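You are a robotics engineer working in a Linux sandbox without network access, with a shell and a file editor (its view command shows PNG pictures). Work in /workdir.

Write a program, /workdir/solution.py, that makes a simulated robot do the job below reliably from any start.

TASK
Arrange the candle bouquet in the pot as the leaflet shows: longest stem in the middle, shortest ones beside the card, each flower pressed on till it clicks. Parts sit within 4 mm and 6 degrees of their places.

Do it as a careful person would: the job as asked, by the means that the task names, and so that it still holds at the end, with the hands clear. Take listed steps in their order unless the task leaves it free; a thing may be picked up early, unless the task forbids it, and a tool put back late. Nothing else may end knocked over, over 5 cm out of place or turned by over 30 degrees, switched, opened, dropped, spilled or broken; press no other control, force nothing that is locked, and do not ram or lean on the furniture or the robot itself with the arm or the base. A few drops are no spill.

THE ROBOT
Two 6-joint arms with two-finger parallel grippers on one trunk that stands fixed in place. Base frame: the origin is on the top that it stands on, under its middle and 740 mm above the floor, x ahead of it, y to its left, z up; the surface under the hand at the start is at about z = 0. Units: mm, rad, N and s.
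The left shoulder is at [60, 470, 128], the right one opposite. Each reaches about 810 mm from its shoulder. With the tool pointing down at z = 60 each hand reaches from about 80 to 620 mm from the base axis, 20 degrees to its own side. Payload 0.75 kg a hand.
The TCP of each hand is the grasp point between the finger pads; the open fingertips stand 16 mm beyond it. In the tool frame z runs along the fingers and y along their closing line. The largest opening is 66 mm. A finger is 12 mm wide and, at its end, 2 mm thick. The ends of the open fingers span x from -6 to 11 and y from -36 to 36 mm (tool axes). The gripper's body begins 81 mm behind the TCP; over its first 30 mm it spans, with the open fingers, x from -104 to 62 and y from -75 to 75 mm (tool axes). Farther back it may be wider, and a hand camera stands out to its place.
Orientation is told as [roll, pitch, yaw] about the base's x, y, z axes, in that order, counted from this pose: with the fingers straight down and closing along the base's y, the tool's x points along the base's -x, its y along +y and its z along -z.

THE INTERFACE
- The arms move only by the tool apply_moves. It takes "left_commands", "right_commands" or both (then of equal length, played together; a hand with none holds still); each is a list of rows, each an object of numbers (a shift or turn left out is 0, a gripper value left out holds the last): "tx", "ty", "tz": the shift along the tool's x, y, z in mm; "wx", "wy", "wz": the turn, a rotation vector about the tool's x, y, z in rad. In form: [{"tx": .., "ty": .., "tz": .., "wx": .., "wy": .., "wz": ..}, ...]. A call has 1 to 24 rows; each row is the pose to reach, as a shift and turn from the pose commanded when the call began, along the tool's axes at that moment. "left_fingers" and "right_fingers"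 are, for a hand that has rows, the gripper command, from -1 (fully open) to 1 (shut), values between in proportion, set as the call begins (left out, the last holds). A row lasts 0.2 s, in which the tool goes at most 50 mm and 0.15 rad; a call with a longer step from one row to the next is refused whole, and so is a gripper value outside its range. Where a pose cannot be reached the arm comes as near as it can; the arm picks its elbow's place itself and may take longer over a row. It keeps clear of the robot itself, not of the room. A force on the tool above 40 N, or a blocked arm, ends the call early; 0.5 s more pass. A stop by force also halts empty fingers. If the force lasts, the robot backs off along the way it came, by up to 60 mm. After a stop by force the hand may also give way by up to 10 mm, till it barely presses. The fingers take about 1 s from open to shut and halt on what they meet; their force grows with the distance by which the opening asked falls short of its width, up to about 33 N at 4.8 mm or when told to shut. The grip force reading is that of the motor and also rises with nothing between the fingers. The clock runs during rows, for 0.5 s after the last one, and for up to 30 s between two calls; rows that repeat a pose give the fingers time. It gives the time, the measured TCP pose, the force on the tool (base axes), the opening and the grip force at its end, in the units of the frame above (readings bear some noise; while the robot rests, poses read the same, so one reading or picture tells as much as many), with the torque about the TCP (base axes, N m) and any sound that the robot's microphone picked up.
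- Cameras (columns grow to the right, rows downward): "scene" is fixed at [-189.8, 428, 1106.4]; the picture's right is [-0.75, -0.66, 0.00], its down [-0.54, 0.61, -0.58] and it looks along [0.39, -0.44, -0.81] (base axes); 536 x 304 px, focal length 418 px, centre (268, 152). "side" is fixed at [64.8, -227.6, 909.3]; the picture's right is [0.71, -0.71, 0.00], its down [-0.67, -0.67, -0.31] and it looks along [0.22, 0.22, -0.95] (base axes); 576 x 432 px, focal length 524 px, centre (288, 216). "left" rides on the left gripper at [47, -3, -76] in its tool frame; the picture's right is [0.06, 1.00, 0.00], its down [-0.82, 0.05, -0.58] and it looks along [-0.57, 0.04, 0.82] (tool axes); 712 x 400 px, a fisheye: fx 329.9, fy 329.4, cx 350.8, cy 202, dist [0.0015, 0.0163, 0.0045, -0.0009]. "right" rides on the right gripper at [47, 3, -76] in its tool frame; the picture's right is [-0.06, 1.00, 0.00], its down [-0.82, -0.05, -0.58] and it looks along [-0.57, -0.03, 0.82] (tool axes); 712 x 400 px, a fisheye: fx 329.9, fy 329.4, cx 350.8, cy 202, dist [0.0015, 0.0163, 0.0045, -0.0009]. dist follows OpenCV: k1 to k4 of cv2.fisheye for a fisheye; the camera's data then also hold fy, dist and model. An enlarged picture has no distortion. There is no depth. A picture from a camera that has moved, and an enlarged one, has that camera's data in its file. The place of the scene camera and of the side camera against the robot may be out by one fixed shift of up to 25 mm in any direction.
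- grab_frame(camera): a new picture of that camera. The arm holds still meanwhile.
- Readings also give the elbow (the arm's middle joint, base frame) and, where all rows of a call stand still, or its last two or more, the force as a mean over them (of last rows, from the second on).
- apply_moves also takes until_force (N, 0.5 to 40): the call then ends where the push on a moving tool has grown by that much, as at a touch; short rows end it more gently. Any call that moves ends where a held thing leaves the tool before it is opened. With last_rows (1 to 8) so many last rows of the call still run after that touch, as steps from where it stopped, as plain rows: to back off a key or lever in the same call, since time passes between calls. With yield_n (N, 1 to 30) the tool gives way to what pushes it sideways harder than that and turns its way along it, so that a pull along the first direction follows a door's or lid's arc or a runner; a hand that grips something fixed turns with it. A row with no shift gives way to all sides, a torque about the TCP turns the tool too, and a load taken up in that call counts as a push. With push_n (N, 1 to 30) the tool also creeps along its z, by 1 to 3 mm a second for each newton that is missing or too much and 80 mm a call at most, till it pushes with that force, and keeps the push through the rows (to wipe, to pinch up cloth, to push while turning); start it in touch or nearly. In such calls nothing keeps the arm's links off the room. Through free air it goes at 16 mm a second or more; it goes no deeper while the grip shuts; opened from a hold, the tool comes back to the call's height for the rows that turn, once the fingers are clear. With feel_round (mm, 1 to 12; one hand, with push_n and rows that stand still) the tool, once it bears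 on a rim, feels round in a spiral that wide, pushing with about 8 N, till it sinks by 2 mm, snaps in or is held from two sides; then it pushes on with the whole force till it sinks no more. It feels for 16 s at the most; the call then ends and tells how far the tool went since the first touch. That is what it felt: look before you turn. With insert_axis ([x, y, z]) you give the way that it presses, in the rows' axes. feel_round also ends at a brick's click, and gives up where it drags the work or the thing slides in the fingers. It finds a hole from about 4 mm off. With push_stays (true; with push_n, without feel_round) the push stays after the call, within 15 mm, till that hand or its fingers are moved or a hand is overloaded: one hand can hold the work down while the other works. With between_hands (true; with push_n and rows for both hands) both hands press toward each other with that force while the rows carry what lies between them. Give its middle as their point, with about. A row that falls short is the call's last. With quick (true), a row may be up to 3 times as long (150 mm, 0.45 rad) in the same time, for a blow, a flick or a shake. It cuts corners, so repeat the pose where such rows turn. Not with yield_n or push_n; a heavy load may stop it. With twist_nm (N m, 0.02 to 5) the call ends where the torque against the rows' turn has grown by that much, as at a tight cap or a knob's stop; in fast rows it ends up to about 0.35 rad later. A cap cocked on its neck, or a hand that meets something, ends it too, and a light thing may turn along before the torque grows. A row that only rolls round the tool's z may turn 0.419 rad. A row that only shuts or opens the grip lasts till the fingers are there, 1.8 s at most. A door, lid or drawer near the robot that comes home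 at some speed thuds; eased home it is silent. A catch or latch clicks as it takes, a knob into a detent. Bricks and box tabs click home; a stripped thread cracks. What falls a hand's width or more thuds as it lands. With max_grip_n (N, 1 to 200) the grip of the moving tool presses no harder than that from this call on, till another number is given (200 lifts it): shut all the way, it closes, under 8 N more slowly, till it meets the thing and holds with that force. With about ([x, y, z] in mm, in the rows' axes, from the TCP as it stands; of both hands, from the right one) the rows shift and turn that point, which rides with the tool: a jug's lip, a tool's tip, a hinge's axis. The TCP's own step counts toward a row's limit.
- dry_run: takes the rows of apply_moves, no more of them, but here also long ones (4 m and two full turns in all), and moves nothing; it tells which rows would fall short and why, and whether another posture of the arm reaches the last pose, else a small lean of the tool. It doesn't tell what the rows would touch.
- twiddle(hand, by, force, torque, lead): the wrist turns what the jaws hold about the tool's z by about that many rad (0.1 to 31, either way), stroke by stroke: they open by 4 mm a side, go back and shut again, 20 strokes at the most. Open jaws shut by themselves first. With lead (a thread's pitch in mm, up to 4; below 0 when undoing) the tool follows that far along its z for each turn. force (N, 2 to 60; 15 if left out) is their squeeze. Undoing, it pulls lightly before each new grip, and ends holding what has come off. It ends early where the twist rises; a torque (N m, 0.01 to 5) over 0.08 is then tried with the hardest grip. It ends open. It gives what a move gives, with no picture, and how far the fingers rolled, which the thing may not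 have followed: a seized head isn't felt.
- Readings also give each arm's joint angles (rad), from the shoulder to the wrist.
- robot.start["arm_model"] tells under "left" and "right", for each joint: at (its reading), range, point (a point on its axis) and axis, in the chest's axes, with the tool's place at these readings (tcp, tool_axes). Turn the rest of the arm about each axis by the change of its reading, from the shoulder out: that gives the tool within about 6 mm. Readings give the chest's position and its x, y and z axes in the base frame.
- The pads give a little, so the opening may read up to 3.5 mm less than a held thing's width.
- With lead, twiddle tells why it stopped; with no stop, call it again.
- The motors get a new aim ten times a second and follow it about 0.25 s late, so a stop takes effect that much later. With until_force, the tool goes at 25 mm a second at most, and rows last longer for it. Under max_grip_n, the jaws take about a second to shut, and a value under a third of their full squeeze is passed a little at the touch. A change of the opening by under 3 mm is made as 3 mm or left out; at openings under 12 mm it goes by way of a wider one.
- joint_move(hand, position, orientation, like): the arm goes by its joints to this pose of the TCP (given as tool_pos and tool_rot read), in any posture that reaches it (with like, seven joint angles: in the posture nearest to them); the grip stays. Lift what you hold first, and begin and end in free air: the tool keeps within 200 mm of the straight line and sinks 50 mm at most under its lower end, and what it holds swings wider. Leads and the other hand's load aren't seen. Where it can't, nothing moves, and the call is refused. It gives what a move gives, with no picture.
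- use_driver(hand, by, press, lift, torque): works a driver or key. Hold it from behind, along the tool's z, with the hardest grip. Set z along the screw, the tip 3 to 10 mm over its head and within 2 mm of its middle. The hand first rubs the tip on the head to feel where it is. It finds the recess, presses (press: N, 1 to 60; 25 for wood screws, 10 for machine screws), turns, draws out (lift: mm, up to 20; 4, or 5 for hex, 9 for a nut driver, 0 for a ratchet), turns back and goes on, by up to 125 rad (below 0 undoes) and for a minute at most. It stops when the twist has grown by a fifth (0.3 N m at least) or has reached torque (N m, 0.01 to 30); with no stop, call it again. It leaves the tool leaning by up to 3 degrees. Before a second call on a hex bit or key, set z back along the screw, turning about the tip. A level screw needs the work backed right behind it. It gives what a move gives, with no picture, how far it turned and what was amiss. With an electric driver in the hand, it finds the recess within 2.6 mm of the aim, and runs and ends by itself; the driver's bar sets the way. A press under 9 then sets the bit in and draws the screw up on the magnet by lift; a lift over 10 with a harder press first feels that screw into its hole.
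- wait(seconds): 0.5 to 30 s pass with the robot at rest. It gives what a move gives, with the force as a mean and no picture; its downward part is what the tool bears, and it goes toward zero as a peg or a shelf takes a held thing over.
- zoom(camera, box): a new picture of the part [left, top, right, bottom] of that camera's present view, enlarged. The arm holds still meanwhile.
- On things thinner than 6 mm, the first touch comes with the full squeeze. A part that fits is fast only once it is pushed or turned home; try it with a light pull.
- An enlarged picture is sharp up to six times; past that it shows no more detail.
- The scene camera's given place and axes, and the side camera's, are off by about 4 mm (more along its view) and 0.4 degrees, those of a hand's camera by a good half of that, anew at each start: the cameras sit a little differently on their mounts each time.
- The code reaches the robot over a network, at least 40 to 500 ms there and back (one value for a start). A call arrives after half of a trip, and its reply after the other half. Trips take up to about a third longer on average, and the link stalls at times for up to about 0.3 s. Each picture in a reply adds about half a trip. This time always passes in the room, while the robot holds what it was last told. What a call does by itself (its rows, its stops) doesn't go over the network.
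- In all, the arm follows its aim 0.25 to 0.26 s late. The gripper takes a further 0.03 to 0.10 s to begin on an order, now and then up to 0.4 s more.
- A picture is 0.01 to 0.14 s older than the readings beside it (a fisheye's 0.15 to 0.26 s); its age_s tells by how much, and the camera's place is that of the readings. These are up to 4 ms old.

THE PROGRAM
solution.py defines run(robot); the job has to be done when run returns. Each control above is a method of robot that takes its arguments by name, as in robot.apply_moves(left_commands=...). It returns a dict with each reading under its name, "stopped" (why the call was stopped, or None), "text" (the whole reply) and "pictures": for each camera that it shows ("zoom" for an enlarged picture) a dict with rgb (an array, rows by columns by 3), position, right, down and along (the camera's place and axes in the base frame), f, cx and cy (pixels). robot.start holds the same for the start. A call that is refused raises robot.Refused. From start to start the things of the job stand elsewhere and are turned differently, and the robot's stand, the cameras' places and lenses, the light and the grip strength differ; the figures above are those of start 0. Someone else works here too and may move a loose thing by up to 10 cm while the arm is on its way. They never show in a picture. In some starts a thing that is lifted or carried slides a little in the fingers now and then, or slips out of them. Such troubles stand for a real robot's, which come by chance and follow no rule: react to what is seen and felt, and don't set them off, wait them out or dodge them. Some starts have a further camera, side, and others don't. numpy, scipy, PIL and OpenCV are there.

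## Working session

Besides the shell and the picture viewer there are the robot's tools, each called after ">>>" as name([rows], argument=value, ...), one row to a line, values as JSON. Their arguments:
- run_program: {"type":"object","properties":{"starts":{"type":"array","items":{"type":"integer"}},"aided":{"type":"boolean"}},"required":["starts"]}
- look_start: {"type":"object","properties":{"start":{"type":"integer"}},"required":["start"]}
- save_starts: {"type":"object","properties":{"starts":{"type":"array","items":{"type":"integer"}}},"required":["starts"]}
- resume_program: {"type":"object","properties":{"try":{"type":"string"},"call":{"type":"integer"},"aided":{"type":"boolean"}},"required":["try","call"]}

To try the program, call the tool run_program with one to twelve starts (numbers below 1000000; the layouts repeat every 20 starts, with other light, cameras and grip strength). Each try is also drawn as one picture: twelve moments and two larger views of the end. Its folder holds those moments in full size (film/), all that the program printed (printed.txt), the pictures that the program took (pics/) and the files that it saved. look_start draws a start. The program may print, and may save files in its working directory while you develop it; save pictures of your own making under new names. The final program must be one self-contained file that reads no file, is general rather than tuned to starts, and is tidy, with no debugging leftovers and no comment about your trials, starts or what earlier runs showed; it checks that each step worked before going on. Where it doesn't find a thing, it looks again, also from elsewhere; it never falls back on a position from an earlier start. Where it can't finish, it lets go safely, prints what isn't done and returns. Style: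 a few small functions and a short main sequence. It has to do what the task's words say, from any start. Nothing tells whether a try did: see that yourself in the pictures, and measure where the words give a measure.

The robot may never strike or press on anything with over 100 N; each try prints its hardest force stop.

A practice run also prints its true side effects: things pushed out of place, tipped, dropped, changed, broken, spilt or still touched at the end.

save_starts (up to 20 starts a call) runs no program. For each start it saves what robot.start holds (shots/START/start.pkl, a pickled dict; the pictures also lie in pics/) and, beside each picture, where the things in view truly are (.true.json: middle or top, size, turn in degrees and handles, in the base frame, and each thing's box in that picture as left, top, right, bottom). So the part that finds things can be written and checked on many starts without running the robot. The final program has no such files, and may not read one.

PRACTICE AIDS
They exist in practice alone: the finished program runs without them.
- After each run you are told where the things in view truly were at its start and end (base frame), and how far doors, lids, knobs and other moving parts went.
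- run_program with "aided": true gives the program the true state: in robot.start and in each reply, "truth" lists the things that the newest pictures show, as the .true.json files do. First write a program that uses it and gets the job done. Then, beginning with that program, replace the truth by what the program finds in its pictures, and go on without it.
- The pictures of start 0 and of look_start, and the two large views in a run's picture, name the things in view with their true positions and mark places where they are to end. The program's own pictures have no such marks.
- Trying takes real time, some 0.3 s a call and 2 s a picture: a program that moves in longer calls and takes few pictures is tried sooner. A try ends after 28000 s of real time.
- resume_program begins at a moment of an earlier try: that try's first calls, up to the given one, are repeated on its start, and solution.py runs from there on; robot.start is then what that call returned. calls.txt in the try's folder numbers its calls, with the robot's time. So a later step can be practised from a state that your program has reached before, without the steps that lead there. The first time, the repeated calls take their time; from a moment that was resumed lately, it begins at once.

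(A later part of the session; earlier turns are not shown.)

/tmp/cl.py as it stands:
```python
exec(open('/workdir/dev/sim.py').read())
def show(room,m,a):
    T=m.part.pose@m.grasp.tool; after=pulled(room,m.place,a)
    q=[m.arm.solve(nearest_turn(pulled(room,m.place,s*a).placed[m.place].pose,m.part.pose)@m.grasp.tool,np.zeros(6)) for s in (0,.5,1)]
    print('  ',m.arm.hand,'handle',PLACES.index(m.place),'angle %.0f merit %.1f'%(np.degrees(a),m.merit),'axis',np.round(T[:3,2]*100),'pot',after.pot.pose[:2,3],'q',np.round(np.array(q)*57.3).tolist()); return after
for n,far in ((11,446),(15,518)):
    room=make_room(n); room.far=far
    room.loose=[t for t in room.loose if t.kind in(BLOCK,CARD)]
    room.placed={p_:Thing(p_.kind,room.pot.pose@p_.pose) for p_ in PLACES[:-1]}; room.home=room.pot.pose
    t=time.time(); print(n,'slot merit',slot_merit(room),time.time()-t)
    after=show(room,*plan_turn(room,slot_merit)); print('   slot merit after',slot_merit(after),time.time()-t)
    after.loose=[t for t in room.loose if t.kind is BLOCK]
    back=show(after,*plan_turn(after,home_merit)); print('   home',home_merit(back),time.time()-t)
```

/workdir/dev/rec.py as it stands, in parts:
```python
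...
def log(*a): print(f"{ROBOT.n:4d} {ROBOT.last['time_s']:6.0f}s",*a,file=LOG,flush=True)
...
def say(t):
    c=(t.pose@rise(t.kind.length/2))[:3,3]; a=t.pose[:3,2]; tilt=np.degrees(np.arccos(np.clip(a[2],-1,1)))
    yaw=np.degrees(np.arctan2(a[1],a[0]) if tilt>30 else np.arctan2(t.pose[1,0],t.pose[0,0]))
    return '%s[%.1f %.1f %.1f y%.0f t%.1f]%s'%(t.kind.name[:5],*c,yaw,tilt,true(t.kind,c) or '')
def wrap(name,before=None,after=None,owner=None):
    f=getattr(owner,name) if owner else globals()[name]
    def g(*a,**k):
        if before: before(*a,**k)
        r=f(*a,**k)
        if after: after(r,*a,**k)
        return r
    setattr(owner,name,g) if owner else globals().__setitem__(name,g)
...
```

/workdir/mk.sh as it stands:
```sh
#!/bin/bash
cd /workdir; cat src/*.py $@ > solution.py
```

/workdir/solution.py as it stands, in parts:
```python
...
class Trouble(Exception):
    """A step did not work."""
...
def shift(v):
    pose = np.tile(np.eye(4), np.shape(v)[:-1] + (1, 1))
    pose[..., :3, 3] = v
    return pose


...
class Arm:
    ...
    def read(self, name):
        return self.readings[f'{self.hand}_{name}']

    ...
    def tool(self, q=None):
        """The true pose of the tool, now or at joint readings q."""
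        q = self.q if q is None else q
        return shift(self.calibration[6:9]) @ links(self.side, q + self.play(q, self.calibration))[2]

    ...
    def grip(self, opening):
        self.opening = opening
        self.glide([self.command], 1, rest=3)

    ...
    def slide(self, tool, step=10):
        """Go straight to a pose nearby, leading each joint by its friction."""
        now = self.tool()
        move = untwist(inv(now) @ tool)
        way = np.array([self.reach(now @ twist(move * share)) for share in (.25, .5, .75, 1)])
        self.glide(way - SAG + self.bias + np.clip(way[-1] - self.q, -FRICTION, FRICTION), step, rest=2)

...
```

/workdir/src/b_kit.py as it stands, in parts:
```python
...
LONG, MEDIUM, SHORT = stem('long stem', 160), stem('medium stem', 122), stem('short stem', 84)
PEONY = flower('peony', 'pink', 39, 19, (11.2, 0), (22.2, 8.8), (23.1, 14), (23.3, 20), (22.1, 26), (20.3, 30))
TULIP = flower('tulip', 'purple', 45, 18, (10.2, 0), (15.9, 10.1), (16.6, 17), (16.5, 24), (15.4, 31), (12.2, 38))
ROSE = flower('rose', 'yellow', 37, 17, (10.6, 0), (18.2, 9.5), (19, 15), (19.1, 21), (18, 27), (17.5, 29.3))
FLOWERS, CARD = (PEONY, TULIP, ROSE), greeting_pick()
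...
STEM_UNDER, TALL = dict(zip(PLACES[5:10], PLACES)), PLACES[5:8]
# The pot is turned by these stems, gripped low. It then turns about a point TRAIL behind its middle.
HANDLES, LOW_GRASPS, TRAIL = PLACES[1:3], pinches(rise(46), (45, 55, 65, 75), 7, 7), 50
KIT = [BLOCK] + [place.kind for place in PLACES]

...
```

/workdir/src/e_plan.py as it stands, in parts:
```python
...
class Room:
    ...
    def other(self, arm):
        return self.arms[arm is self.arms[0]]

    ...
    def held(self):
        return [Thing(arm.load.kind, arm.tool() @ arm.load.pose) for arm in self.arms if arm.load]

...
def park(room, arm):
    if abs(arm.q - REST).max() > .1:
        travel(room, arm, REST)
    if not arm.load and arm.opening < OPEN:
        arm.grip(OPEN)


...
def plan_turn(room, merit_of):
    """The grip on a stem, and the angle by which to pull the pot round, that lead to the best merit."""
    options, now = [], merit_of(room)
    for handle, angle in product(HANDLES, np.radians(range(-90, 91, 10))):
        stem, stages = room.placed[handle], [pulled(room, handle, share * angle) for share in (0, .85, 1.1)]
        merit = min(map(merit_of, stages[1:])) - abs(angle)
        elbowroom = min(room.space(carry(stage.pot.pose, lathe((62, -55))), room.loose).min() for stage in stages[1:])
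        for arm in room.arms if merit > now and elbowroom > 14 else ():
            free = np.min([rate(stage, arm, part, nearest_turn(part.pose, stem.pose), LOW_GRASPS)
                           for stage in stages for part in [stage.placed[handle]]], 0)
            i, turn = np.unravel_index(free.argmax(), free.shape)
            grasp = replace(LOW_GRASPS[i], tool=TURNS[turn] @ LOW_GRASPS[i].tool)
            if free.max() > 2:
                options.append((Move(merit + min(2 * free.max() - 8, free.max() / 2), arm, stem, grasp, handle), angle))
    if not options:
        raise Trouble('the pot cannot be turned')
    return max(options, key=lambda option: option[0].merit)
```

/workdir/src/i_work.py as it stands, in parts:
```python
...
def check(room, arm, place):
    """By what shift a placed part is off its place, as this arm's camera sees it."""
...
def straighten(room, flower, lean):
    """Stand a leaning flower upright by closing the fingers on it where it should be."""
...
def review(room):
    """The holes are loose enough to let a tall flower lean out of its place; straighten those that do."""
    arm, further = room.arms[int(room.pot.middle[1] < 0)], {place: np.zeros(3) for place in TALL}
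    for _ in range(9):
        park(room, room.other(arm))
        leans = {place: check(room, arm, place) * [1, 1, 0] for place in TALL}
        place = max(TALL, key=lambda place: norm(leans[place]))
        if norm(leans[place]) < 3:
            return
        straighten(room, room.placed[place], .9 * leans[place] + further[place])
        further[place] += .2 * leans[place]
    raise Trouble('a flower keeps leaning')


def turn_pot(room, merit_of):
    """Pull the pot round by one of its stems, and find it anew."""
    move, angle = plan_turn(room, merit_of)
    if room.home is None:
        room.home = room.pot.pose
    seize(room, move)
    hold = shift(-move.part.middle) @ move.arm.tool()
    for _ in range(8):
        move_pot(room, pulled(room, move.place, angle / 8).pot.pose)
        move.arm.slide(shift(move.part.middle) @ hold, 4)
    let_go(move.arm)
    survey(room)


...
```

```bash
cd /workdir && for s in 31 33 39; do awk '/TROUBLE the (tulip|peony) is not/{f=1} /parts/{n++; if(n==1||f){print; f=0}}' runs/023_start$s/log.txt | grep -oE "(tulip|peony)\[[^]]*\]\([^)]*\)" | sed -E 's/\[[^]]*\]//' | tr '\n' ' '; echo; done
python3 - <<'EOF'
p='/workdir/src/b_kit.py'; s=open(p).read()
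s=s.replace("7, 7), 50\n","7, 7), 66\n"); open(p,'w').write(s)
p='/workdir/src/e_plan.py'; s=open(p).read()
s=s.replace("(0, .85, 1.1)","(0, .8, 1.05)"); open(p,'w').write(s)
p='/workdir/src/i_work.py'; s=open(p).read()
s=s.replace('''        move.arm.slide(shift(move.part.middle) @ hold, 4)
''','''        move.arm.slide(shift(move.part.middle) @ hold, 4)
    move.arm.slide(move.arm.tool(), 4)      # take the strain off the arm
''')
s=s.replace('''    for _ in range(9):
        park(room, room.other(arm))
        leans = {place: check(room, arm, place) * [1, 1, 0] for place in TALL}
        place = max(TALL, key=lambda place: norm(leans[place]))
        if norm(leans[place]) < 3:
            return
        straighten(room, room.placed[place], .9 * leans[place] + further[place])
        further[place] += .2 * leans[place]
''','''    for _ in range(12):
        park(room, room.other(arm))
        leans = [(place, lean) for place in TALL if norm(lean := check(room, arm, place) * [1, 1, 0]) > 2.8]
        if not leans:
            return
        place, lean = leans[-1]
        straighten(room, room.placed[place], .9 * lean + further[place])
        further[place] += .2 * lean
''')
s=s.replace("out of its place; straighten those that do.","out of its place; straighten those that do, the peony last.")
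open(p,'w').write(s)
EOF
cat > dev/drop.py <<'EOF'

# ---- development only: let go of some parts on purpose
DROPS={}; TAKEN=[]
def _plan_drops(r,s,robot):
    R=np.random.default_rng(int(abs(robot.start['left_tool_pos'][0]*10+robot.start['right_tool_pos'][1]*1000)))
    for kind in (R.choice([LONG,MEDIUM,SHORT]),*R.choice([PEONY,TULIP,ROSE],2,replace=False),*[CARD]*int(R.random()<.6)): DROPS[kind]=R.choice(['lift','travel','over'],p=[.4,.4,.2])
    log('# DROPS',{k.name:str(v) for k,v in DROPS.items()})
wrap('__init__',after=_plan_drops,owner=Room)
def _drop(arm,when):
    if arm.load and DROPS.get(arm.load.kind)==when:
        del DROPS[arm.load.kind]; log('# DROP',when,say(ROOM.held()[0])); arm.grip(min(arm.width+10,66)); arm.grip(0); arm.grip(0); raise Trouble('let go on purpose')
wrap('take',after=lambda r,room,m:_drop(m.arm,'lift'))
wrap('swing',after=lambda r,arm,*a:_drop(arm,'travel'),owner=Arm)
wrap('measure',before=lambda room,arm,place:_drop(arm,'over'))
EOF
cd /workdir; sed -i 's/for n,far in ((11,446),(15,518))/for n,far in ((11,446),(15,518))/' /tmp/cl.py; python3 /tmp/cl.py | cut -c1-130; ./mk.sh dev/rec.py dev/drop.py; python3 -c "import ast;ast.parse(open('solution.py').read())"
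```

```text
tulip(320 -68 23 y-95 t0) peony(412 -53 20 y66 t0) tulip(238 -161 17 y-65 t90) peony(412 -53 20 y66 t0) tulip(320 -68 23 y-95 t0) tulip(238 -161 17 y-65 t90) 
tulip(253 -222 23 y-81 t0) peony(402 -177 20 y-6 t0) tulip(410 -306 17 y-173 t90) tulip(509 -307 17 y97 t90) 
tulip(421 -214 17 y127 t90) tulip(273 -172 23 y-129 t0) peony(444 -76 20 y36 t0) tulip(273 -172 23 y-129 t0) tulip(421 -214 17 y127 t90) peony(442 3 20 y34 t0) 
11 slot merit -5.284365607893641 0.10923480987548828
   left handle 1 angle 60 merit 7.5 axis [ 82. -38. -42.] pot [272.3  14.9] q [[79.0, 9.0, 135.0, -104.0, 49.0, -40.0], [88.0, 13.
   slot merit after 6.066271123250325 10.1121826171875
   left handle 1 angle -60 merit 3.8 axis [ 82. -38. -42.] pot [307.  71.] q [[91.0, 21.0, 114.0, -88.0, 56.0, -51.0], [88.0, 13.0
   home 5.999999999999996 12.050293207168579
15 slot merit -8.805688827582014 0.11225605010986328
   right handle 1 angle 80 merit 6.2 axis [ 81.  41. -42.] pot [448.4 -74.8] q [[67.0, 33.0, 91.0, -95.0, 36.0, -65.0], [66.0, 22.
   slot merit after 6.046718656404733 9.324862718582153
   right handle 1 angle -80 merit 0.7 axis [ 72.  55. -42.] pot [448.  10.] q [[51.0, 14.0, 126.0, -151.0, 28.0, -20.0], [62.0, 20
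   home 5.99999999999998 11.003404140472412
```

>>> run_program(starts=[41,49,52,54,56,57], aided=true)

```text
start 41: the program ran to its end; ended at 1114 s after 613 calls; force stops 1, the hardest at 44 N; side effects: none; picture: runs/024_start41/film.png
truly, at the start (base frame, mm): terracotta pot middle [315.0, -18.0, 38.0], turned -176.0 degrees; long flower stem middle [313.0, 191.0, 86.0], turned -107.0 degrees; medium flower stem middle [296.0, 135.0, 67.0], turned -107.0 degrees; medium flower stem middle [255.0, 206.0, 67.0], turned -107.0 degrees; short flower stem middle [239.0, 153.0, 48.0], turned -107.0 degrees; short flower stem middle [198.0, 224.0, 48.0], turned -107.0 degrees; greeting pick middle [181.0, 171.0, 38.0], turned -107.0 degrees; pink peony candle middle [464.0, -58.0, 20.0], turned 18.0 degrees; purple tulip candle middle [402.0, -134.0, 17.0], turned 75.0 degrees; purple tulip candle middle [336.0, -151.0, 17.0], turned -34.0 degrees; yellow rose candle middle [152.0, -79.0, 19.0], turned 161.0 degrees; yellow rose candle middle [287.0, -253.0, 19.0], turned 110.0 degrees; stem block middle [247.0, 179.0, 14.0], turned -107.0 degrees; brass-footed wick middle [280.0, 375.0, 45.0], turned -90.0 degrees; yellow wax layer middle [370.0, 390.0, 8.0], turned -90.0 degrees; pink wax layer middle [455.0, 390.0, 7.0], turned -90.0 degrees
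truly, at the end (base frame, mm): terracotta pot middle [318.0, -16.0, 38.0], turned -168.0 degrees; long flower stem middle [148.0, -263.0, 6.0], turned 141.0 degrees; medium flower stem middle [298.0, 141.0, 67.0], turned -106.0 degrees; medium flower stem middle [255.0, 209.0, 67.0], turned -106.0 degrees; short flower stem middle [240.0, 155.0, 48.0], turned -106.0 degrees; short flower stem middle [197.0, 225.0, 48.0], turned -106.0 degrees; greeting pick middle [182.0, 171.0, 38.0], turned -106.0 degrees; pink peony candle middle [464.0, -58.0, 20.0], turned 18.0 degrees; purple tulip candle middle [402.0, -134.0, 17.0], turned 75.0 degrees; purple tulip candle middle [336.0, -151.0, 17.0], turned -34.0 degrees; yellow rose candle middle [152.0, -76.0, 19.0], turned 162.0 degrees; yellow rose candle middle [287.0, -253.0, 19.0], turned 110.0 degrees; brass-footed wick middle [280.0, 375.0, 45.0], turned -90.0 degrees; brass-footed wick middle [280.0, 445.0, 45.0], turned -90.0 degrees; yellow wax layer middle [370.0, 390.0, 8.0], turned -90.0 degrees; pink wax layer middle [455.0, 390.0, 7.0], turned -90.0 degrees
Trouble: let go on purpose.
Trouble: the long stem is not in the hand as it was.
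Trouble: the long stem is not in the hand as it was.
Trouble: the long stem does not go into its hole.
Trouble: the long stem does not go into its hole.
Trouble: the long stem does not go into its hole.
Trouble: stopped in row 9 (right hand): the force on the tool passed its limit at 44 N (the readings are from after the stop); the commanded pose is now the measured one.
Not done: long stem, medium stem, medium stem, short stem, short stem, peony, tulip, tulip, rose, rose, greeting pick.

start 49: the program ran to its end; ended at 3167 s after 1906 calls; force stops 1, the hardest at 42 N; side effects: none; picture: runs/024_start49/film.png
truly, at the start (base frame, mm): terracotta pot middle [335.0, 64.0, 38.0], turned -130.0 degrees; long flower stem middle [412.0, 296.0, 86.0], turned -77.0 degrees; medium flower stem middle [425.0, 239.0, 67.0], turned -77.0 degrees; medium flower stem middle [354.0, 281.0, 67.0], turned -77.0 degrees; short flower stem middle [366.0, 226.0, 48.0], turned -77.0 degrees; short flower stem middle [296.0, 268.0, 48.0], turned -77.0 degrees; greeting pick middle [308.0, 213.0, 38.0], turned -77.0 degrees; pink peony candle middle [417.0, -71.0, 20.0], turned -109.0 degrees; purple tulip candle middle [331.0, -77.0, 17.0], turned 100.0 degrees; purple tulip candle middle [259.0, -179.0, 17.0], turned 17.0 degrees; yellow rose candle middle [173.0, 69.0, 19.0], turned -81.0 degrees; yellow rose candle middle [61.0, -76.0, 19.0], turned -136.0 degrees; stem block middle [360.0, 254.0, 14.0], turned -77.0 degrees; leaflet middle [587.0, 100.0, 133.0], turned -90.0 degrees; brass-footed wick middle [230.0, 425.0, 45.0], turned -90.0 degrees; yellow wax layer middle [320.0, 440.0, 8.0], turned -90.0 degrees
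truly, at the end (base frame, mm): terracotta pot middle [391.0, 38.0, 38.0], turned -132.0 degrees; long flower stem middle [392.0, 36.0, 125.0], turned 36.0 degrees; medium flower stem middle [391.0, -9.0, 106.0], turned 41.0 degrees; medium flower stem middle [437.0, 41.0, 106.0], turned 149.0 degrees; short flower stem middle [401.0, 79.0, 87.0], turned -47.0 degrees; short flower stem middle [350.0, 23.0, 87.0], turned -89.0 degrees; greeting pick middle [291.0, 235.0, 38.0], turned -84.0 degrees; pink peony candle middle [389.0, 38.0, 215.0], turned -122.0 degrees; purple tulip candle middle [391.0, -9.0, 180.0], turned -99.0 degrees; purple tulip candle middle [437.0, 41.0, 180.0], turned -93.0 degrees; yellow rose candle middle [304.0, 111.0, 17.0], turned 4.0 degrees; yellow rose candle middle [61.0, -76.0, 19.0], turned -136.0 degrees; brass-footed wick middle [230.0, 425.0, 45.0], turned -90.0 degrees; yellow wax layer middle [320.0, 440.0, 8.0], turned -90.0 degrees; stem block middle [349.0, 269.0, 14.0], turned -84.0 degrees; pink wax layer middle [405.0, 440.0, 7.0], turned -90.0 degrees
Trouble: the pot is not where it was.
Trouble: let go on purpose.
Trouble: stopped in row 1 (left hand): the force on the tool passed its limit at 42 N (the readings are from after the stop); the commanded pose is now the measured one.
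Trouble: let go on purpose.
Trouble: let go on purpose.
Trouble: the rose does not go onto its peg.
Trouble: the rose does not go onto its peg.
Trouble: the rose does not go onto its peg.
Trouble: the rose does not go onto its peg.
Trouble: the rose does not go onto its peg.
Trouble: the rose is not in the hand as it was.
Not done: rose, rose, greeting pick.

start 52: the program ran to its end; ended at 1548 s after 817 calls; force stops 0; side effects: none; picture: runs/024_start52/film.png
truly, at the start (base frame, mm): terracotta pot middle [338.0, 74.0, 38.0], turned -95.0 degrees; long flower stem middle [398.0, 300.0, 86.0], turned -91.0 degrees; medium flower stem middle [398.0, 241.0, 67.0], turned -91.0 degrees; medium flower stem middle [338.0, 298.0, 67.0], turned -91.0 degrees; short flower stem middle [338.0, 242.0, 48.0], turned -91.0 degrees; short flower stem middle [278.0, 299.0, 48.0], turned -91.0 degrees; greeting pick middle [278.0, 243.0, 38.0], turned -91.0 degrees; pink peony candle middle [311.0, -98.0, 20.0], turned -171.0 degrees; purple tulip candle middle [155.0, 41.0, 17.0], turned -57.0 degrees; purple tulip candle middle [291.0, -207.0, 17.0], turned 164.0 degrees; yellow rose candle middle [225.0, 77.0, 19.0], turned -123.0 degrees; yellow rose candle middle [146.0, -119.0, 19.0], turned -84.0 degrees; stem block middle [338.0, 270.0, 14.0], turned -91.0 degrees; leaflet middle [558.0, 69.0, 133.0], turned -91.0 degrees; pink wax layer middle [405.0, 440.0, 7.0], turned -90.0 degrees; yellow wax layer middle [320.0, 440.0, 8.0], turned -90.0 degrees
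truly, at the end (base frame, mm): terracotta pot middle [364.0, 136.0, 38.0], turned -93.0 degrees; long flower stem middle [368.0, 136.0, 125.0], turned 31.0 degrees; medium flower stem middle [433.0, 140.0, 6.0], turned -9.0 degrees; medium flower stem middle [394.0, 101.0, 106.0], turned 98.0 degrees; short flower stem middle [338.0, 241.0, 48.0], turned -91.0 degrees; short flower stem middle [279.0, 299.0, 48.0], turned -91.0 degrees; greeting pick middle [278.0, 243.0, 38.0], turned -91.0 degrees; pink peony candle middle [311.0, -98.0, 20.0], turned -171.0 degrees; purple tulip candle middle [155.0, 41.0, 17.0], turned -57.0 degrees; purple tulip candle middle [291.0, -207.0, 17.0], turned 164.0 degrees; yellow rose candle middle [225.0, 77.0, 19.0], turned -123.0 degrees; yellow rose candle middle [146.0, -119.0, 19.0], turned -84.0 degrees; brass-footed wick middle [230.0, 425.0, 45.0], turned -90.0 degrees; yellow wax layer middle [320.0, 440.0, 8.0], turned -90.0 degrees; stem block middle [339.0, 269.0, 14.0], turned -91.0 degrees; pink wax layer middle [405.0, 440.0, 7.0], turned -90.0 degrees
Trouble: the pot is not where it was.
Trouble: let go on purpose.
Trouble: out of reach.
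Trouble: the medium stem cannot be brought to its place.
Trouble: the medium stem cannot be brought to its place.
Trouble: the medium stem cannot be brought to its place.
Trouble: the medium stem cannot be brought to its place.
Trouble: the medium stem cannot be brought to its place.
Trouble: the medium stem cannot be brought to its place.
Trouble: the medium stem cannot be brought to its place.
Not done: medium stem, short stem, short stem, peony, tulip, tulip, rose, rose, greeting pick.

start 54: the program ran to its end; ended at 1172 s after 805 calls; force stops 0; side effects: none; picture: runs/024_start54/film.png
truly, at the start (base frame, mm): terracotta pot middle [328.0, -31.0, 38.0], turned -74.0 degrees; long flower stem middle [344.0, 159.0, 86.0], turned -99.0 degrees; medium flower stem middle [334.0, 101.0, 67.0], turned -99.0 degrees; medium flower stem middle [284.0, 166.0, 67.0], turned -99.0 degrees; short flower stem middle [275.0, 111.0, 48.0], turned -99.0 degrees; short flower stem middle [225.0, 176.0, 48.0], turned -99.0 degrees; greeting pick middle [216.0, 121.0, 38.0], turned -99.0 degrees; pink peony candle middle [409.0, -165.0, 20.0], turned -166.0 degrees; purple tulip candle middle [210.0, -76.0, 17.0], turned -13.0 degrees; purple tulip candle middle [282.0, -156.0, 17.0], turned -154.0 degrees; yellow rose candle middle [140.0, -129.0, 19.0], turned 138.0 degrees; yellow rose candle middle [282.0, -286.0, 19.0], turned -3.0 degrees; stem block middle [280.0, 139.0, 14.0], turned -99.0 degrees; leaflet middle [595.0, -26.0, 133.0], turned -88.0 degrees; brass-footed wick middle [230.0, 325.0, 45.0], turned -90.0 degrees; yellow wax layer middle [320.0, 340.0, 8.0], turned -90.0 degrees
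truly, at the end (base frame, mm): terracotta pot middle [328.0, -31.0, 38.0], turned -74.0 degrees; long flower stem middle [332.0, -30.0, 125.0], turned -66.0 degrees; medium flower stem middle [368.0, -55.0, 106.0], turned -89.0 degrees; medium flower stem middle [349.0, 11.0, 106.0], turned -61.0 degrees; short flower stem middle [391.0, -145.0, 6.0], turned -79.0 degrees; short flower stem middle [318.0, -73.0, 87.0], turned 28.0 degrees; greeting pick middle [216.0, 120.0, 38.0], turned -99.0 degrees; pink peony candle middle [409.0, -165.0, 20.0], turned -166.0 degrees; purple tulip candle middle [210.0, -76.0, 17.0], turned -13.0 degrees; purple tulip candle middle [282.0, -156.0, 17.0], turned -154.0 degrees; yellow rose candle middle [140.0, -129.0, 19.0], turned 138.0 degrees; yellow rose candle middle [282.0, -286.0, 19.0], turned -3.0 degrees; brass-footed wick middle [230.0, 395.0, 45.0], turned -90.0 degrees; yellow wax layer middle [320.0, 340.0, 8.0], turned -90.0 degrees; brass-footed wick middle [230.0, 325.0, 45.0], turned -90.0 degrees; pink wax layer middle [405.0, 340.0, 7.0], turned -90.0 degrees
Trouble: let go on purpose.
Trouble: the short stem cannot be brought to its place.
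Trouble: the short stem cannot be brought to its place.
Trouble: the short stem cannot be brought to its place.
Trouble: the short stem cannot be brought to its place.
Trouble: the short stem cannot be brought to its place.
Trouble: the short stem cannot be brought to its place.
Trouble: the short stem cannot be brought to its place.
Not done: short stem, peony, tulip, tulip, rose, rose, greeting pick.

start 56: the program ran to its end; ended at 939 s after 571 calls; force stops 0; side effects: none; picture: runs/024_start56/film.png
truly, at the start (base frame, mm): terracotta pot middle [379.0, -23.0, 38.0], turned -78.0 degrees; long flower stem middle [303.0, 184.0, 86.0], turned -76.0 degrees; medium flower stem middle [317.0, 127.0, 67.0], turned -76.0 degrees; medium flower stem middle [246.0, 167.0, 67.0], turned -76.0 degrees; short flower stem middle [259.0, 113.0, 48.0], turned -76.0 degrees; short flower stem middle [187.0, 153.0, 48.0], turned -76.0 degrees; greeting pick middle [201.0, 98.0, 38.0], turned -76.0 degrees; pink peony candle middle [425.0, -172.0, 20.0], turned -37.0 degrees; purple tulip candle middle [215.0, -35.0, 23.0], turned -109.0 degrees; purple tulip candle middle [306.0, -147.0, 17.0], turned 130.0 degrees; yellow rose candle middle [214.0, -96.0, 19.0], turned -96.0 degrees; yellow rose candle middle [108.0, -156.0, 19.0], turned -176.0 degrees; stem block middle [252.0, 140.0, 14.0], turned -76.0 degrees; brass-footed wick middle [230.0, 325.0, 45.0], turned -90.0 degrees; yellow wax layer middle [320.0, 340.0, 8.0], turned -90.0 degrees; pink wax layer middle [405.0, 340.0, 7.0], turned -90.0 degrees
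truly, at the end (base frame, mm): terracotta pot middle [379.0, -23.0, 38.0], turned -78.0 degrees; long flower stem middle [454.0, -25.0, 6.0], turned 158.0 degrees; medium flower stem middle [317.0, 128.0, 67.0], turned -76.0 degrees; medium flower stem middle [245.0, 168.0, 67.0], turned -76.0 degrees; short flower stem middle [259.0, 113.0, 48.0], turned -76.0 degrees; short flower stem middle [187.0, 153.0, 48.0], turned -76.0 degrees; greeting pick middle [200.0, 99.0, 38.0], turned -76.0 degrees; pink peony candle middle [425.0, -172.0, 20.0], turned -37.0 degrees; purple tulip candle middle [215.0, -35.0, 23.0], turned -109.0 degrees; purple tulip candle middle [306.0, -147.0, 17.0], turned 130.0 degrees; yellow rose candle middle [214.0, -96.0, 19.0], turned -96.0 degrees; yellow rose candle middle [108.0, -156.0, 19.0], turned -176.0 degrees; brass-footed wick middle [230.0, 395.0, 45.0], turned -90.0 degrees; yellow wax layer middle [320.0, 340.0, 8.0], turned -90.0 degrees; brass-footed wick middle [230.0, 325.0, 45.0], turned -90.0 degrees; pink wax layer middle [405.0, 340.0, 7.0], turned -90.0 degrees
Trouble: let go on purpose.
Trouble: the long stem is not in the hand as it was.
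Trouble: stopped (left hand): the held thing left the tool; the commanded pose is now the measured one.
Trouble: the long stem cannot be brought to its place.
Trouble: the long stem cannot be brought to its place.
Trouble: the long stem cannot be brought to its place.
Trouble: the long stem cannot be brought to its place.
Not done: long stem, medium stem, medium stem, short stem, short stem, peony, tulip, tulip, rose, rose, greeting pick.

start 57: the program ran to its end; ended at 2489 s after 1786 calls; force stops 0; side effects: none; picture: runs/024_start57/film.png
truly, at the start (base frame, mm): terracotta pot middle [337.0, 21.0, 38.0], turned -71.0 degrees; long flower stem middle [424.0, 224.0, 86.0], turned -84.0 degrees; medium flower stem middle [431.0, 166.0, 67.0], turned -84.0 degrees; medium flower stem middle [365.0, 215.0, 67.0], turned -84.0 degrees; short flower stem middle [371.0, 159.0, 48.0], turned -84.0 degrees; short flower stem middle [306.0, 208.0, 48.0], turned -84.0 degrees; greeting pick middle [312.0, 153.0, 38.0], turned -84.0 degrees; pink peony candle middle [487.0, -42.0, 20.0], turned -152.0 degrees; purple tulip candle middle [219.0, -27.0, 23.0], turned -63.0 degrees; purple tulip candle middle [395.0, -209.0, 17.0], turned 70.0 degrees; yellow rose candle middle [300.0, -97.0, 19.0], turned -91.0 degrees; yellow rose candle middle [270.0, -266.0, 19.0], turned -139.0 degrees; stem block middle [368.0, 187.0, 14.0], turned -84.0 degrees; brass-footed wick middle [280.0, 375.0, 45.0], turned -90.0 degrees; yellow wax layer middle [370.0, 390.0, 8.0], turned -90.0 degrees; pink wax layer middle [455.0, 390.0, 7.0], turned -90.0 degrees
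truly, at the end (base frame, mm): terracotta pot middle [337.0, 21.0, 38.0], turned -71.0 degrees; long flower stem middle [340.0, 20.0, 125.0], turned -95.0 degrees; medium flower stem middle [358.0, 64.0, 106.0], turned -105.0 degrees; medium flower stem middle [380.0, -1.0, 106.0], turned 120.0 degrees; short flower stem middle [306.0, 50.0, 87.0], turned 49.0 degrees; short flower stem middle [332.0, -22.0, 87.0], turned -76.0 degrees; greeting pick middle [332.0, 172.0, 30.0], turned -2.0 degrees; pink peony candle middle [339.0, 18.0, 215.0], turned 160.0 degrees; purple tulip candle middle [361.0, 65.0, 180.0], turned -127.0 degrees; purple tulip candle middle [383.0, -2.0, 180.0], turned -38.0 degrees; yellow rose candle middle [306.0, 50.0, 139.0], turned 146.0 degrees; yellow rose candle middle [333.0, -22.0, 139.0], turned 179.0 degrees; brass-footed wick middle [280.0, 375.0, 45.0], turned -90.0 degrees; brass-footed wick middle [280.0, 445.0, 45.0], turned -90.0 degrees; yellow wax layer middle [370.0, 390.0, 8.0], turned -90.0 degrees; pink wax layer middle [455.0, 390.0, 7.0], turned -90.0 degrees
Trouble: let go on purpose.
Trouble: the peony cannot be brought to its place.
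Trouble: the peony cannot be brought to its place.
Trouble: let go on purpose.
Trouble: the peony cannot be brought to its place.
Trouble: the tulip is not where it was.
Trouble: let go on purpose.
Trouble: let go on purpose.
Trouble: the greeting pick cannot be brought to its place.
Trouble: the greeting pick cannot be brought to its place.
Trouble: the greeting pick is not where it was.
Trouble: the greeting pick cannot be brought to its place.
Trouble: the greeting pick cannot be brought to its place.
Trouble: the greeting pick cannot be brought to its place.
Not done: greeting pick.
```

```bash
cd /workdir; for s in 41 52 54 56; do echo == $s; ./lg 024_start$s | grep -v "no free way" | grep -v CHECK | cut -c1-125 | head -22; done
```

```text
== 41
0 # DROPS {'long stem': 'lift', 'peony': 'lift', 'tulip': 'over', 'greeting pick': 'over'}
127 PLAN long [312.3 190.7 83.5 y4 t2.2](313 191 86 y-107 t2) left merit 9.0 tilt 45 z 93 w 7 0 
146 # DROP lift long [312.5 190.3 129.2 y4 t2.2](314 190 131 y-107 t2)
149 TROUBLE let go on purpose ['attempt', 'arrange', 'work', '<lambda>', '_drop']
199 TROUBLE the long stem is not in the hand as it was ['arrange', 'work', 'deliver', 'line_up', 'measure']
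247 TROUBLE the long stem is not in the hand as it was ['arrange', 'work', 'deliver', 'line_up', 'measure']
312 PLAN long [148.6 -232.8 10.0 y113 t85.3](163 -268 6 y-156 t88) right merit 6.4 tilt 45 z 93 w 7 0 
385 # FEEL [316. -26.9 190.3]
385 TROUBLE the long stem does not go into its hole ['attempt', 'arrange', 'work', 'deliver', 'set_in']
460 # FEEL [317.6 -29.8 158.7]
460 TROUBLE the long stem does not go into its hole ['attempt', 'arrange', 'work', 'deliver', 'set_in']
531 # FEEL [320. -29.8 155.5]
531 TROUBLE the long stem does not go into its hole ['attempt', 'arrange', 'work', 'deliver', 'set_in']
594 PLAN long [160.3 -248.1 6.0 y51 t88.2](149 -259 6 y141 t88) right merit 3.3 tilt 70 z 129 w 7 0 
608 # apply_moves stopped in row 9 (right hand): the force on the tool passed its limit at 44 N (the readings are from after 
608 TROUBLE stopped in row 9 (right hand): the force on the tool passed its limit at 44 N (the readings are from after the st
613 END 0
== 52
0 # DROPS {'medium stem': 'travel', 'tulip': 'lift', 'peony': 'over', 'greeting pick': 'lift'}
81 MISSING ['medium stem']
123 TROUBLE the pot is not where it was ['attempt', 'arrange', 'survey', 'calibrate']
252 PLAN long [400.6 296.4 84.4 y-138 t2.0](398 300 86 y-91 t2) left merit 7.3 tilt 45 z 105 w 7 0 
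330 PLAN mediu[399.2 236.9 65.4 y13 t0.3](398 241 67 y-91 t0) left merit 7.4 tilt 45 z 57 w 7 1 
351 # DROP travel mediu[387.9 173.5 411.2 y-112 t9.0](388 177 410 y53 t10)
352 # apply_moves None thud, thud
354 TROUBLE let go on purpose ['hover', 'approach', 'travel', '<lambda>', '_drop']
356 TROUBLE out of reach ['attempt', 'back_out', 'let_go', 'slide', 'reach']
407 PLAN mediu[340.4 294.6 65.6 y-105 t0.5](339 298 67 y-91 t0) left merit 5.1 tilt 45 z 69 w 7 1 
483 PLAN mediu[431.8 135.3 6.5 y81 t87.1](433 140 6 y-9 t88) left merit -15.8 tilt 45 z 93 w 7 2 
483 TROUBLE the medium stem cannot be brought to its place ['attempt', 'arrange', 'work']
532 PLAN mediu[432.1 135.5 6.5 y81 t87.1](433 140 6 y-9 t88) left merit -15.3 tilt 75 z 42 w 7 2 
532 TROUBLE the medium stem cannot be brought to its place ['attempt', 'arrange', 'work']
571 MISSING ['medium stem']
619 PLAN mediu[431.8 135.2 6.4 y81 t87.2](433 140 6 y-9 t88) left merit -15.0 tilt 55 z 80 w 7 2 
619 TROUBLE the medium stem cannot be brought to its place ['attempt', 'arrange', 'work']
669 PLAN mediu[432.0 135.4 6.5 y81 t87.1](433 140 6 y-9 t88) left merit -14.7 tilt 45 z 45 w 7 2 
669 TROUBLE the medium stem cannot be brought to its place ['attempt', 'arrange', 'work']
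718 PLAN mediu[431.8 134.9 6.4 y81 t87.2](433 140 6 y-9 t88) left merit -14.3 tilt 45 z 57 w 7 2 
718 TROUBLE the medium stem cannot be brought to its place ['attempt', 'arrange', 'work']
767 PLAN mediu[432.3 135.6 6.6 y81 t87.0](433 140 6 y-9 t88) left merit -14.6 tilt 55 z 44 w 7 2 
== 54
0 # DROPS {'short stem': 'over', 'tulip': 'lift', 'peony': 'lift', 'greeting pick': 'lift'}
129 PLAN long [349.2 158.1 84.1 y-6 t2.1](344 159 86 y-99 t2) left merit 8.1 tilt 45 z 93 w 7 0 
202 PLAN mediu[340.0 101.1 65.1 y-145 t0.2](334 102 67 y-99 t0) left merit 6.9 tilt 55 z 56 w 7 1 
274 PLAN mediu[289.0 166.1 64.9 y-72 t0.5](284 167 67 y-99 t0) left merit 7.3 tilt 45 z 69 w 7 2 
348 PLAN short[280.8 111.0 47.1 y3 t0.4](275 111 48 y-99 t0) left merit 7.1 tilt 45 z 43 w 7 3 
372 # DROP over short[323.4 -72.9 149.0 y-74 t0.9](318 -73 150 y23 t1)
375 TROUBLE let go on purpose ['work', 'deliver', 'line_up', '<lambda>', '_drop']
430 PLAN short[230.6 175.9 47.0 y-1 t0.3](225 176 48 y-99 t0) left merit 2.8 tilt 45 z 47 w 7 3 
505 PLAN short[396.8 -144.6 6.1 y-167 t86.5](391 -145 6 y-79 t86) right merit -14.4 tilt 45 z 53 w 7 4 
505 TROUBLE the short stem cannot be brought to its place ['attempt', 'arrange', 'work']
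556 PLAN short[396.7 -144.5 6.0 y-167 t86.4](391 -145 6 y-79 t86) left merit -14.1 tilt 45 z 53 w 7 4 
556 TROUBLE the short stem cannot be brought to its place ['attempt', 'arrange', 'work']
605 PLAN short[396.6 -144.7 6.1 y-167 t86.3](391 -145 6 y-79 t86) right merit -15.2 tilt 45 z 53 w 7 4 
605 TROUBLE the short stem cannot be brought to its place ['attempt', 'arrange', 'work']
655 PLAN short[397.0 -145.4 6.1 y-167 t86.6](391 -145 6 y-79 t86) right merit -14.2 tilt 45 z 43 w 7 4 
655 TROUBLE the short stem cannot be brought to its place ['attempt', 'arrange', 'work']
705 PLAN short[396.5 -144.8 6.0 y-167 t86.4](391 -145 6 y-79 t86) right merit -14.4 tilt 45 z 53 w 7 4 
705 TROUBLE the short stem cannot be brought to its place ['attempt', 'arrange', 'work']
755 PLAN short[396.6 -144.6 6.1 y-167 t86.4](391 -145 6 y-79 t86) right merit -15.7 tilt 45 z 53 w 7 4 
755 TROUBLE the short stem cannot be brought to its place ['attempt', 'arrange', 'work']
804 PLAN short[396.7 -144.6 6.1 y-167 t86.5](391 -145 6 y-79 t86) right merit -15.5 tilt 45 z 53 w 7 4 
804 TROUBLE the short stem cannot be brought to its place ['attempt', 'arrange', 'work']
== 56
0 # DROPS {'long stem': 'lift', 'rose': 'lift', 'peony': 'lift'}
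130 PLAN long [308.0 183.9 83.7 y134 t1.6](303 184 86 y-76 t2) left merit 8.0 tilt 45 z 93 w 7 0 
151 # DROP lift long [305.7 184.5 128.9 y134 t1.2](303 184 130 y-76 t2)
154 TROUBLE let go on purpose ['attempt', 'arrange', 'work', '<lambda>', '_drop']
201 TROUBLE the long stem is not in the hand as it was ['arrange', 'work', 'deliver', 'line_up', 'measure']
251 # joint_move stopped (left hand): the held thing left the tool; the commanded pose is now the measured one thud
251 TROUBLE stopped (left hand): the held thing left the tool; the commanded pose is now the measured one ['hover', 'approach
294 MISSING ['long stem']
344 PLAN long [457.4 -24.6 7.0 y-112 t87.4](454 -25 6 y158 t88) right merit -14.7 tilt 45 z 93 w 7 0 
344 TROUBLE the long stem cannot be brought to its place ['attempt', 'arrange', 'work']
383 MISSING ['long stem']
432 PLAN long [457.4 -24.4 6.7 y-112 t87.7](454 -25 6 y158 t88) right merit -14.6 tilt 45 z 75 w 7 0 
432 TROUBLE the long stem cannot be brought to its place ['attempt', 'arrange', 'work']
481 PLAN long [457.0 -24.1 6.5 y-112 t87.8](454 -25 6 y158 t88) right merit -14.9 tilt 45 z 129 w 7 0 
481 TROUBLE the long stem cannot be brought to its place ['attempt', 'arrange', 'work']
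521 MISSING ['long stem']
570 PLAN long [457.3 -24.1 6.5 y-112 t87.8](454 -25 6 y158 t88) right merit -14.9 tilt 55 z 62 w 7 0 
570 TROUBLE the long stem cannot be brought to its place ['attempt', 'arrange', 'work']
571 END 0
```

```bash
cd /workdir && for s in 49 57; do echo == $s; ./lg 024_start$s | grep -v "no free way" | grep -v -E "CHECK|snap" | cut -c1-125 | head -44; done
```

```text
== 49
0 # DROPS {'long stem': 'lift', 'peony': 'over', 'rose': 'lift', 'greeting pick': 'travel'}
92 TROUBLE the pot is not where it was ['attempt', 'arrange', 'survey', 'calibrate']
219 PLAN long [415.4 295.8 83.7 y125 t1.2](412 296 86 y-77 t2) left merit 7.3 tilt 45 z 105 w 7 0 
239 # DROP lift long [415.5 296.0 128.7 y125 t1.0](412 297 131 y-77 t2)
242 TROUBLE let go on purpose ['attempt', 'arrange', 'work', '<lambda>', '_drop']
279 MISSING ['block']
318 MISSING ['block', 'greeting pick']
380 PLAN mediu[428.5 238.6 64.7 y-129 t0.6](425 239 67 y-77 t0) left merit 7.7 tilt 45 z 57 w 7 1 
460 PLAN mediu[357.3 280.9 64.5 y-14 t0.3](354 281 67 y-77 t0) left merit 7.1 tilt 45 z 75 w 7 2 
537 PLAN short[369.1 225.0 46.7 y2 t0.6](366 226 48 y-77 t0) left merit 7.4 tilt 55 z 46 w 7 3 
555 # apply_moves stopped in row 1 (left hand): the force on the tool passed its limit at 42 N (the readings are from after t
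555 TROUBLE stopped in row 1 (left hand): the force on the tool passed its limit at 42 N (the readings are from after the sto
611 PLAN short[299.7 272.7 47.1 y-98 t2.2](296 273 48 y-78 t0) left merit 5.1 tilt 45 z 43 w 7 3 
688 PLAN short[369.0 229.7 46.6 y8 t0.2](366 231 48 y-68 t0) left merit 4.7 tilt 55 z 48 w 7 4 
771 PLAN peony[419.3 -72.9 19.5 y-10 t0.0](417 -71 20 y-109 t0) right merit 8.1 tilt 40 z 26 w 47 5 
794 # DROP over peony[392.5 32.4 249.5 y-132 t0.7](394 35 250 y-162 t1)
797 TROUBLE let go on purpose ['work', 'deliver', 'line_up', '<lambda>', '_drop']
850 PLAN peony[394.5 37.5 217.8 y1 t0.0](391 38 216 y-167 t1) left merit 9.6 tilt 30 z 26 w 47 5 
950 PLAN tulip[261.6 -179.9 16.7 y-164 t89.3](259 -179 17 y17 t90) right merit -8.6 tilt 70 z 17 w 33 7 
1042 PLAN tulip[334.0 -77.7 16.6 y-78 t89.9](331 -77 17 y100 t90) right merit 8.3 tilt 30 z 21 w 33 6 
1132 PLAN rose[176.2 68.0 18.5 y-2 t0.0](173 69 19 y-81 t0) left merit 8.2 tilt 30 z 24 w 38 9 
1153 # DROP lift rose[177.5 68.3 64.5 y-1 t0.1](173 70 64 y-81 t0)
1156 TROUBLE let go on purpose ['attempt', 'arrange', 'work', '<lambda>', '_drop']
1212 PLAN rose[142.2 6.7 19.1 y23 t89.5](138 8 17 y1 t153) left merit 6.2 tilt 30 z 20 w 38 9 
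1297 TROUBLE the rose does not go onto its peg ['attempt', 'arrange', 'work', 'deliver', 'press_on']
1366 TROUBLE the rose does not go onto its peg ['attempt', 'arrange', 'work', 'deliver', 'press_on']
1404 MISSING ['block']
1440 MISSING ['block', 'greeting pick']
1470 PLAN rose[134.5 73.7 19.1 y-98 t89.7](131 76 19 y68 t58) left merit 3.1 tilt 70 z 23 w 38 9 
1524 TROUBLE the rose does not go onto its peg ['attempt', 'arrange', 'work', 'deliver', 'press_on']
1569 MISSING ['block']
1603 MISSING ['block']
1633 TROUBLE the rose does not go onto its peg ['attempt', 'arrange', 'work', 'deliver', 'press_on']
1680 MISSING ['block']
1714 MISSING ['block']
1746 TROUBLE the rose does not go onto its peg ['attempt', 'arrange', 'work', 'deliver', 'press_on']
1795 MISSING ['block']
1834 MISSING ['block']
1862 PLAN rose[283.0 145.3 19.1 y-124 t89.1](280 147 19 y87 t58) left merit 3.9 tilt 40 z 19 w 38 9 
1893 TROUBLE the rose is not in the hand as it was ['arrange', 'work', 'deliver', 'line_up', 'measure']
1906 END 8
== 57
0 # DROPS {'medium stem': 'travel', 'peony': 'travel', 'tulip': 'lift', 'greeting pick': 'lift'}
130 PLAN long [422.9 226.0 83.1 y6 t2.7](424 224 86 y-84 t2) left merit 7.1 tilt 45 z 105 w 7 0 
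203 PLAN mediu[428.9 169.0 63.7 y-148 t0.4](431 166 67 y-83 t0) left merit 7.4 tilt 45 z 57 w 7 1 
224 # DROP travel mediu[434.9 71.0 236.3 y-60 t25.1](437 66 239 y-73 t25)
227 TROUBLE let go on purpose ['hover', 'approach', 'travel', '<lambda>', '_drop']
280 PLAN mediu[364.0 217.9 64.0 y-159 t0.2](365 215 67 y-84 t0) left merit 5.1 tilt 45 z 75 w 7 1 
354 PLAN mediu[436.3 64.1 6.2 y-125 t87.4](439 63 6 y145 t88) left merit 2.5 tilt 90 z 45 w 7 2 RELAY [114.6 59.1 5.5]
399 PLAN mediu[131.5 115.1 5.9 y74 t87.7](135 114 6 y-16 t88) right merit 3.4 tilt 90 z 65 w 7 2 
475 PLAN short[303.8 210.0 47.1 y-104 t0.7](306 207 48 y-84 t0) left merit 7.4 tilt 55 z 46 w 7 3 
550 PLAN short[370.3 159.2 46.4 y7 t0.7](372 157 48 y-83 t0) left merit 7.2 tilt 45 z 43 w 7 4 
631 PLAN peony[449.2 315.4 23.3 y28 t89.9](487 -42 20 y-152 t0) left merit -15.1 tilt 30 z 22 w 47 5 
631 TROUBLE the peony cannot be brought to its place ['attempt', 'arrange', 'work']
685 PLAN peony[449.7 322.4 23.3 y53 t90.3](487 -42 20 y-152 t0) left merit -13.8 tilt 10 z 24 w 47 5 
685 TROUBLE the peony cannot be brought to its place ['attempt', 'arrange', 'work']
734 PLAN peony[485.7 -39.8 19.5 y-5 t0.0](487 -42 20 y-152 t0) right merit 8.0 tilt 30 z 22 w 47 5 
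756 # DROP travel peony[467.8 -119.1 236.9 y-76 t0.5](468 -121 236 y-152 t0)
757 # apply_moves None thud
759 TROUBLE let go on purpose ['hover', 'approach', 'travel', '<lambda>', '_drop']
817 PLAN peony[457.5 314.9 23.3 y177 t90.4](469 -121 20 y-147 t0) left merit -15.5 tilt 30 z 22 w 47 5 
817 TROUBLE the peony cannot be brought to its place ['attempt', 'arrange', 'work']
861 TROUBLE the tulip is not where it was ['attempt', 'arrange', 'work', 'inspect', 'watch']
911 PLAN peony[468.1 -119.1 19.5 y1 t0.0](469 -121 20 y-147 t0) right merit 6.4 tilt 30 z 26 w 47 5 
1006 PLAN tulip[217.0 -25.4 22.5 y-2 t0.0](219 -27 23 y-63 t0) left merit 8.3 tilt 30 z 25 w 33 7 
1027 # DROP lift tulip[215.4 -24.1 65.3 y-2 t0.5](218 -26 65 y-63 t0)
1030 TROUBLE let go on purpose ['attempt', 'arrange', 'work', '<lambda>', '_drop']
1091 PLAN tulip[247.0 -62.5 16.6 y-49 t90.0](248 -64 17 y-139 t90) left merit 3.4 tilt 90 z 14 w 33 7 
1182 PLAN tulip[394.7 -207.2 16.7 y-109 t89.5](395 -209 17 y70 t90) right merit 5.4 tilt 80 z 15 w 33 6 
1273 PLAN rose[298.7 -95.2 18.5 y-2 t0.0](300 -97 19 y-91 t0) right merit 7.9 tilt 40 z 19 w 38 9 
1365 PLAN rose[269.3 -263.5 18.5 y-2 t0.0](270 -266 19 y-139 t0) right merit 8.2 tilt 30 z 20 w 38 8 
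1459 PLAN greet[310.1 152.9 37.5 y96 t1.1](312 150 38 y-83 t0) left merit 6.0 tilt 60 z 62 w 42 10 
1480 # DROP lift greet[310.4 153.6 86.4 y97 t1.4](311 150 85 y-83 t2)
1483 TROUBLE let go on purpose ['attempt', 'arrange', 'work', '<lambda>', '_drop']
1539 PLAN greet[331.3 174.3 28.1 y87 t91.1](332 172 30 y-2 t90) left merit -24.5 tilt 60 z 61 w 4 10 RELAY [138.9 243.9 4. ]
1539 TROUBLE the greeting pick cannot be brought to its place ['attempt', 'arrange', 'work']
1590 PLAN greet[331.1 173.8 26.6 y87 t83.5](332 172 30 y-2 t90) left merit -21.7 tilt 75 z 52 w 42 10 RELAY [123.1 120.8 4. ]
1590 TROUBLE the greeting pick cannot be brought to its place ['attempt', 'arrange', 'work']
1634 TROUBLE the greeting pick is not where it was ['attempt', 'arrange', 'work', 'inspect', 'refit']
1685 PLAN greet[329.0 175.1 28.2 y88 t92.2](332 172 30 y-2 t90) left merit -18.5 tilt 30 z 59 w 42 10 
1685 TROUBLE the greeting pick cannot be brought to its place ['attempt', 'arrange', 'work']
1735 PLAN greet[333.0 213.1 29.3 y-93 t93.7](332 172 30 y-2 t90) right merit -25.0 tilt 60 z 61 w 4 10 RELAY [133.7 233.9 4. 
1735 TROUBLE the greeting pick cannot be brought to its place ['attempt', 'arrange', 'work']
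1785 PLAN greet[330.6 174.6 29.2 y86 t92.8](332 172 30 y-2 t90) left merit -19.3 tilt 30 z 59 w 42 10 
1785 TROUBLE the greeting pick cannot be brought to its place ['attempt', 'arrange', 'work']
1786 END 10
```

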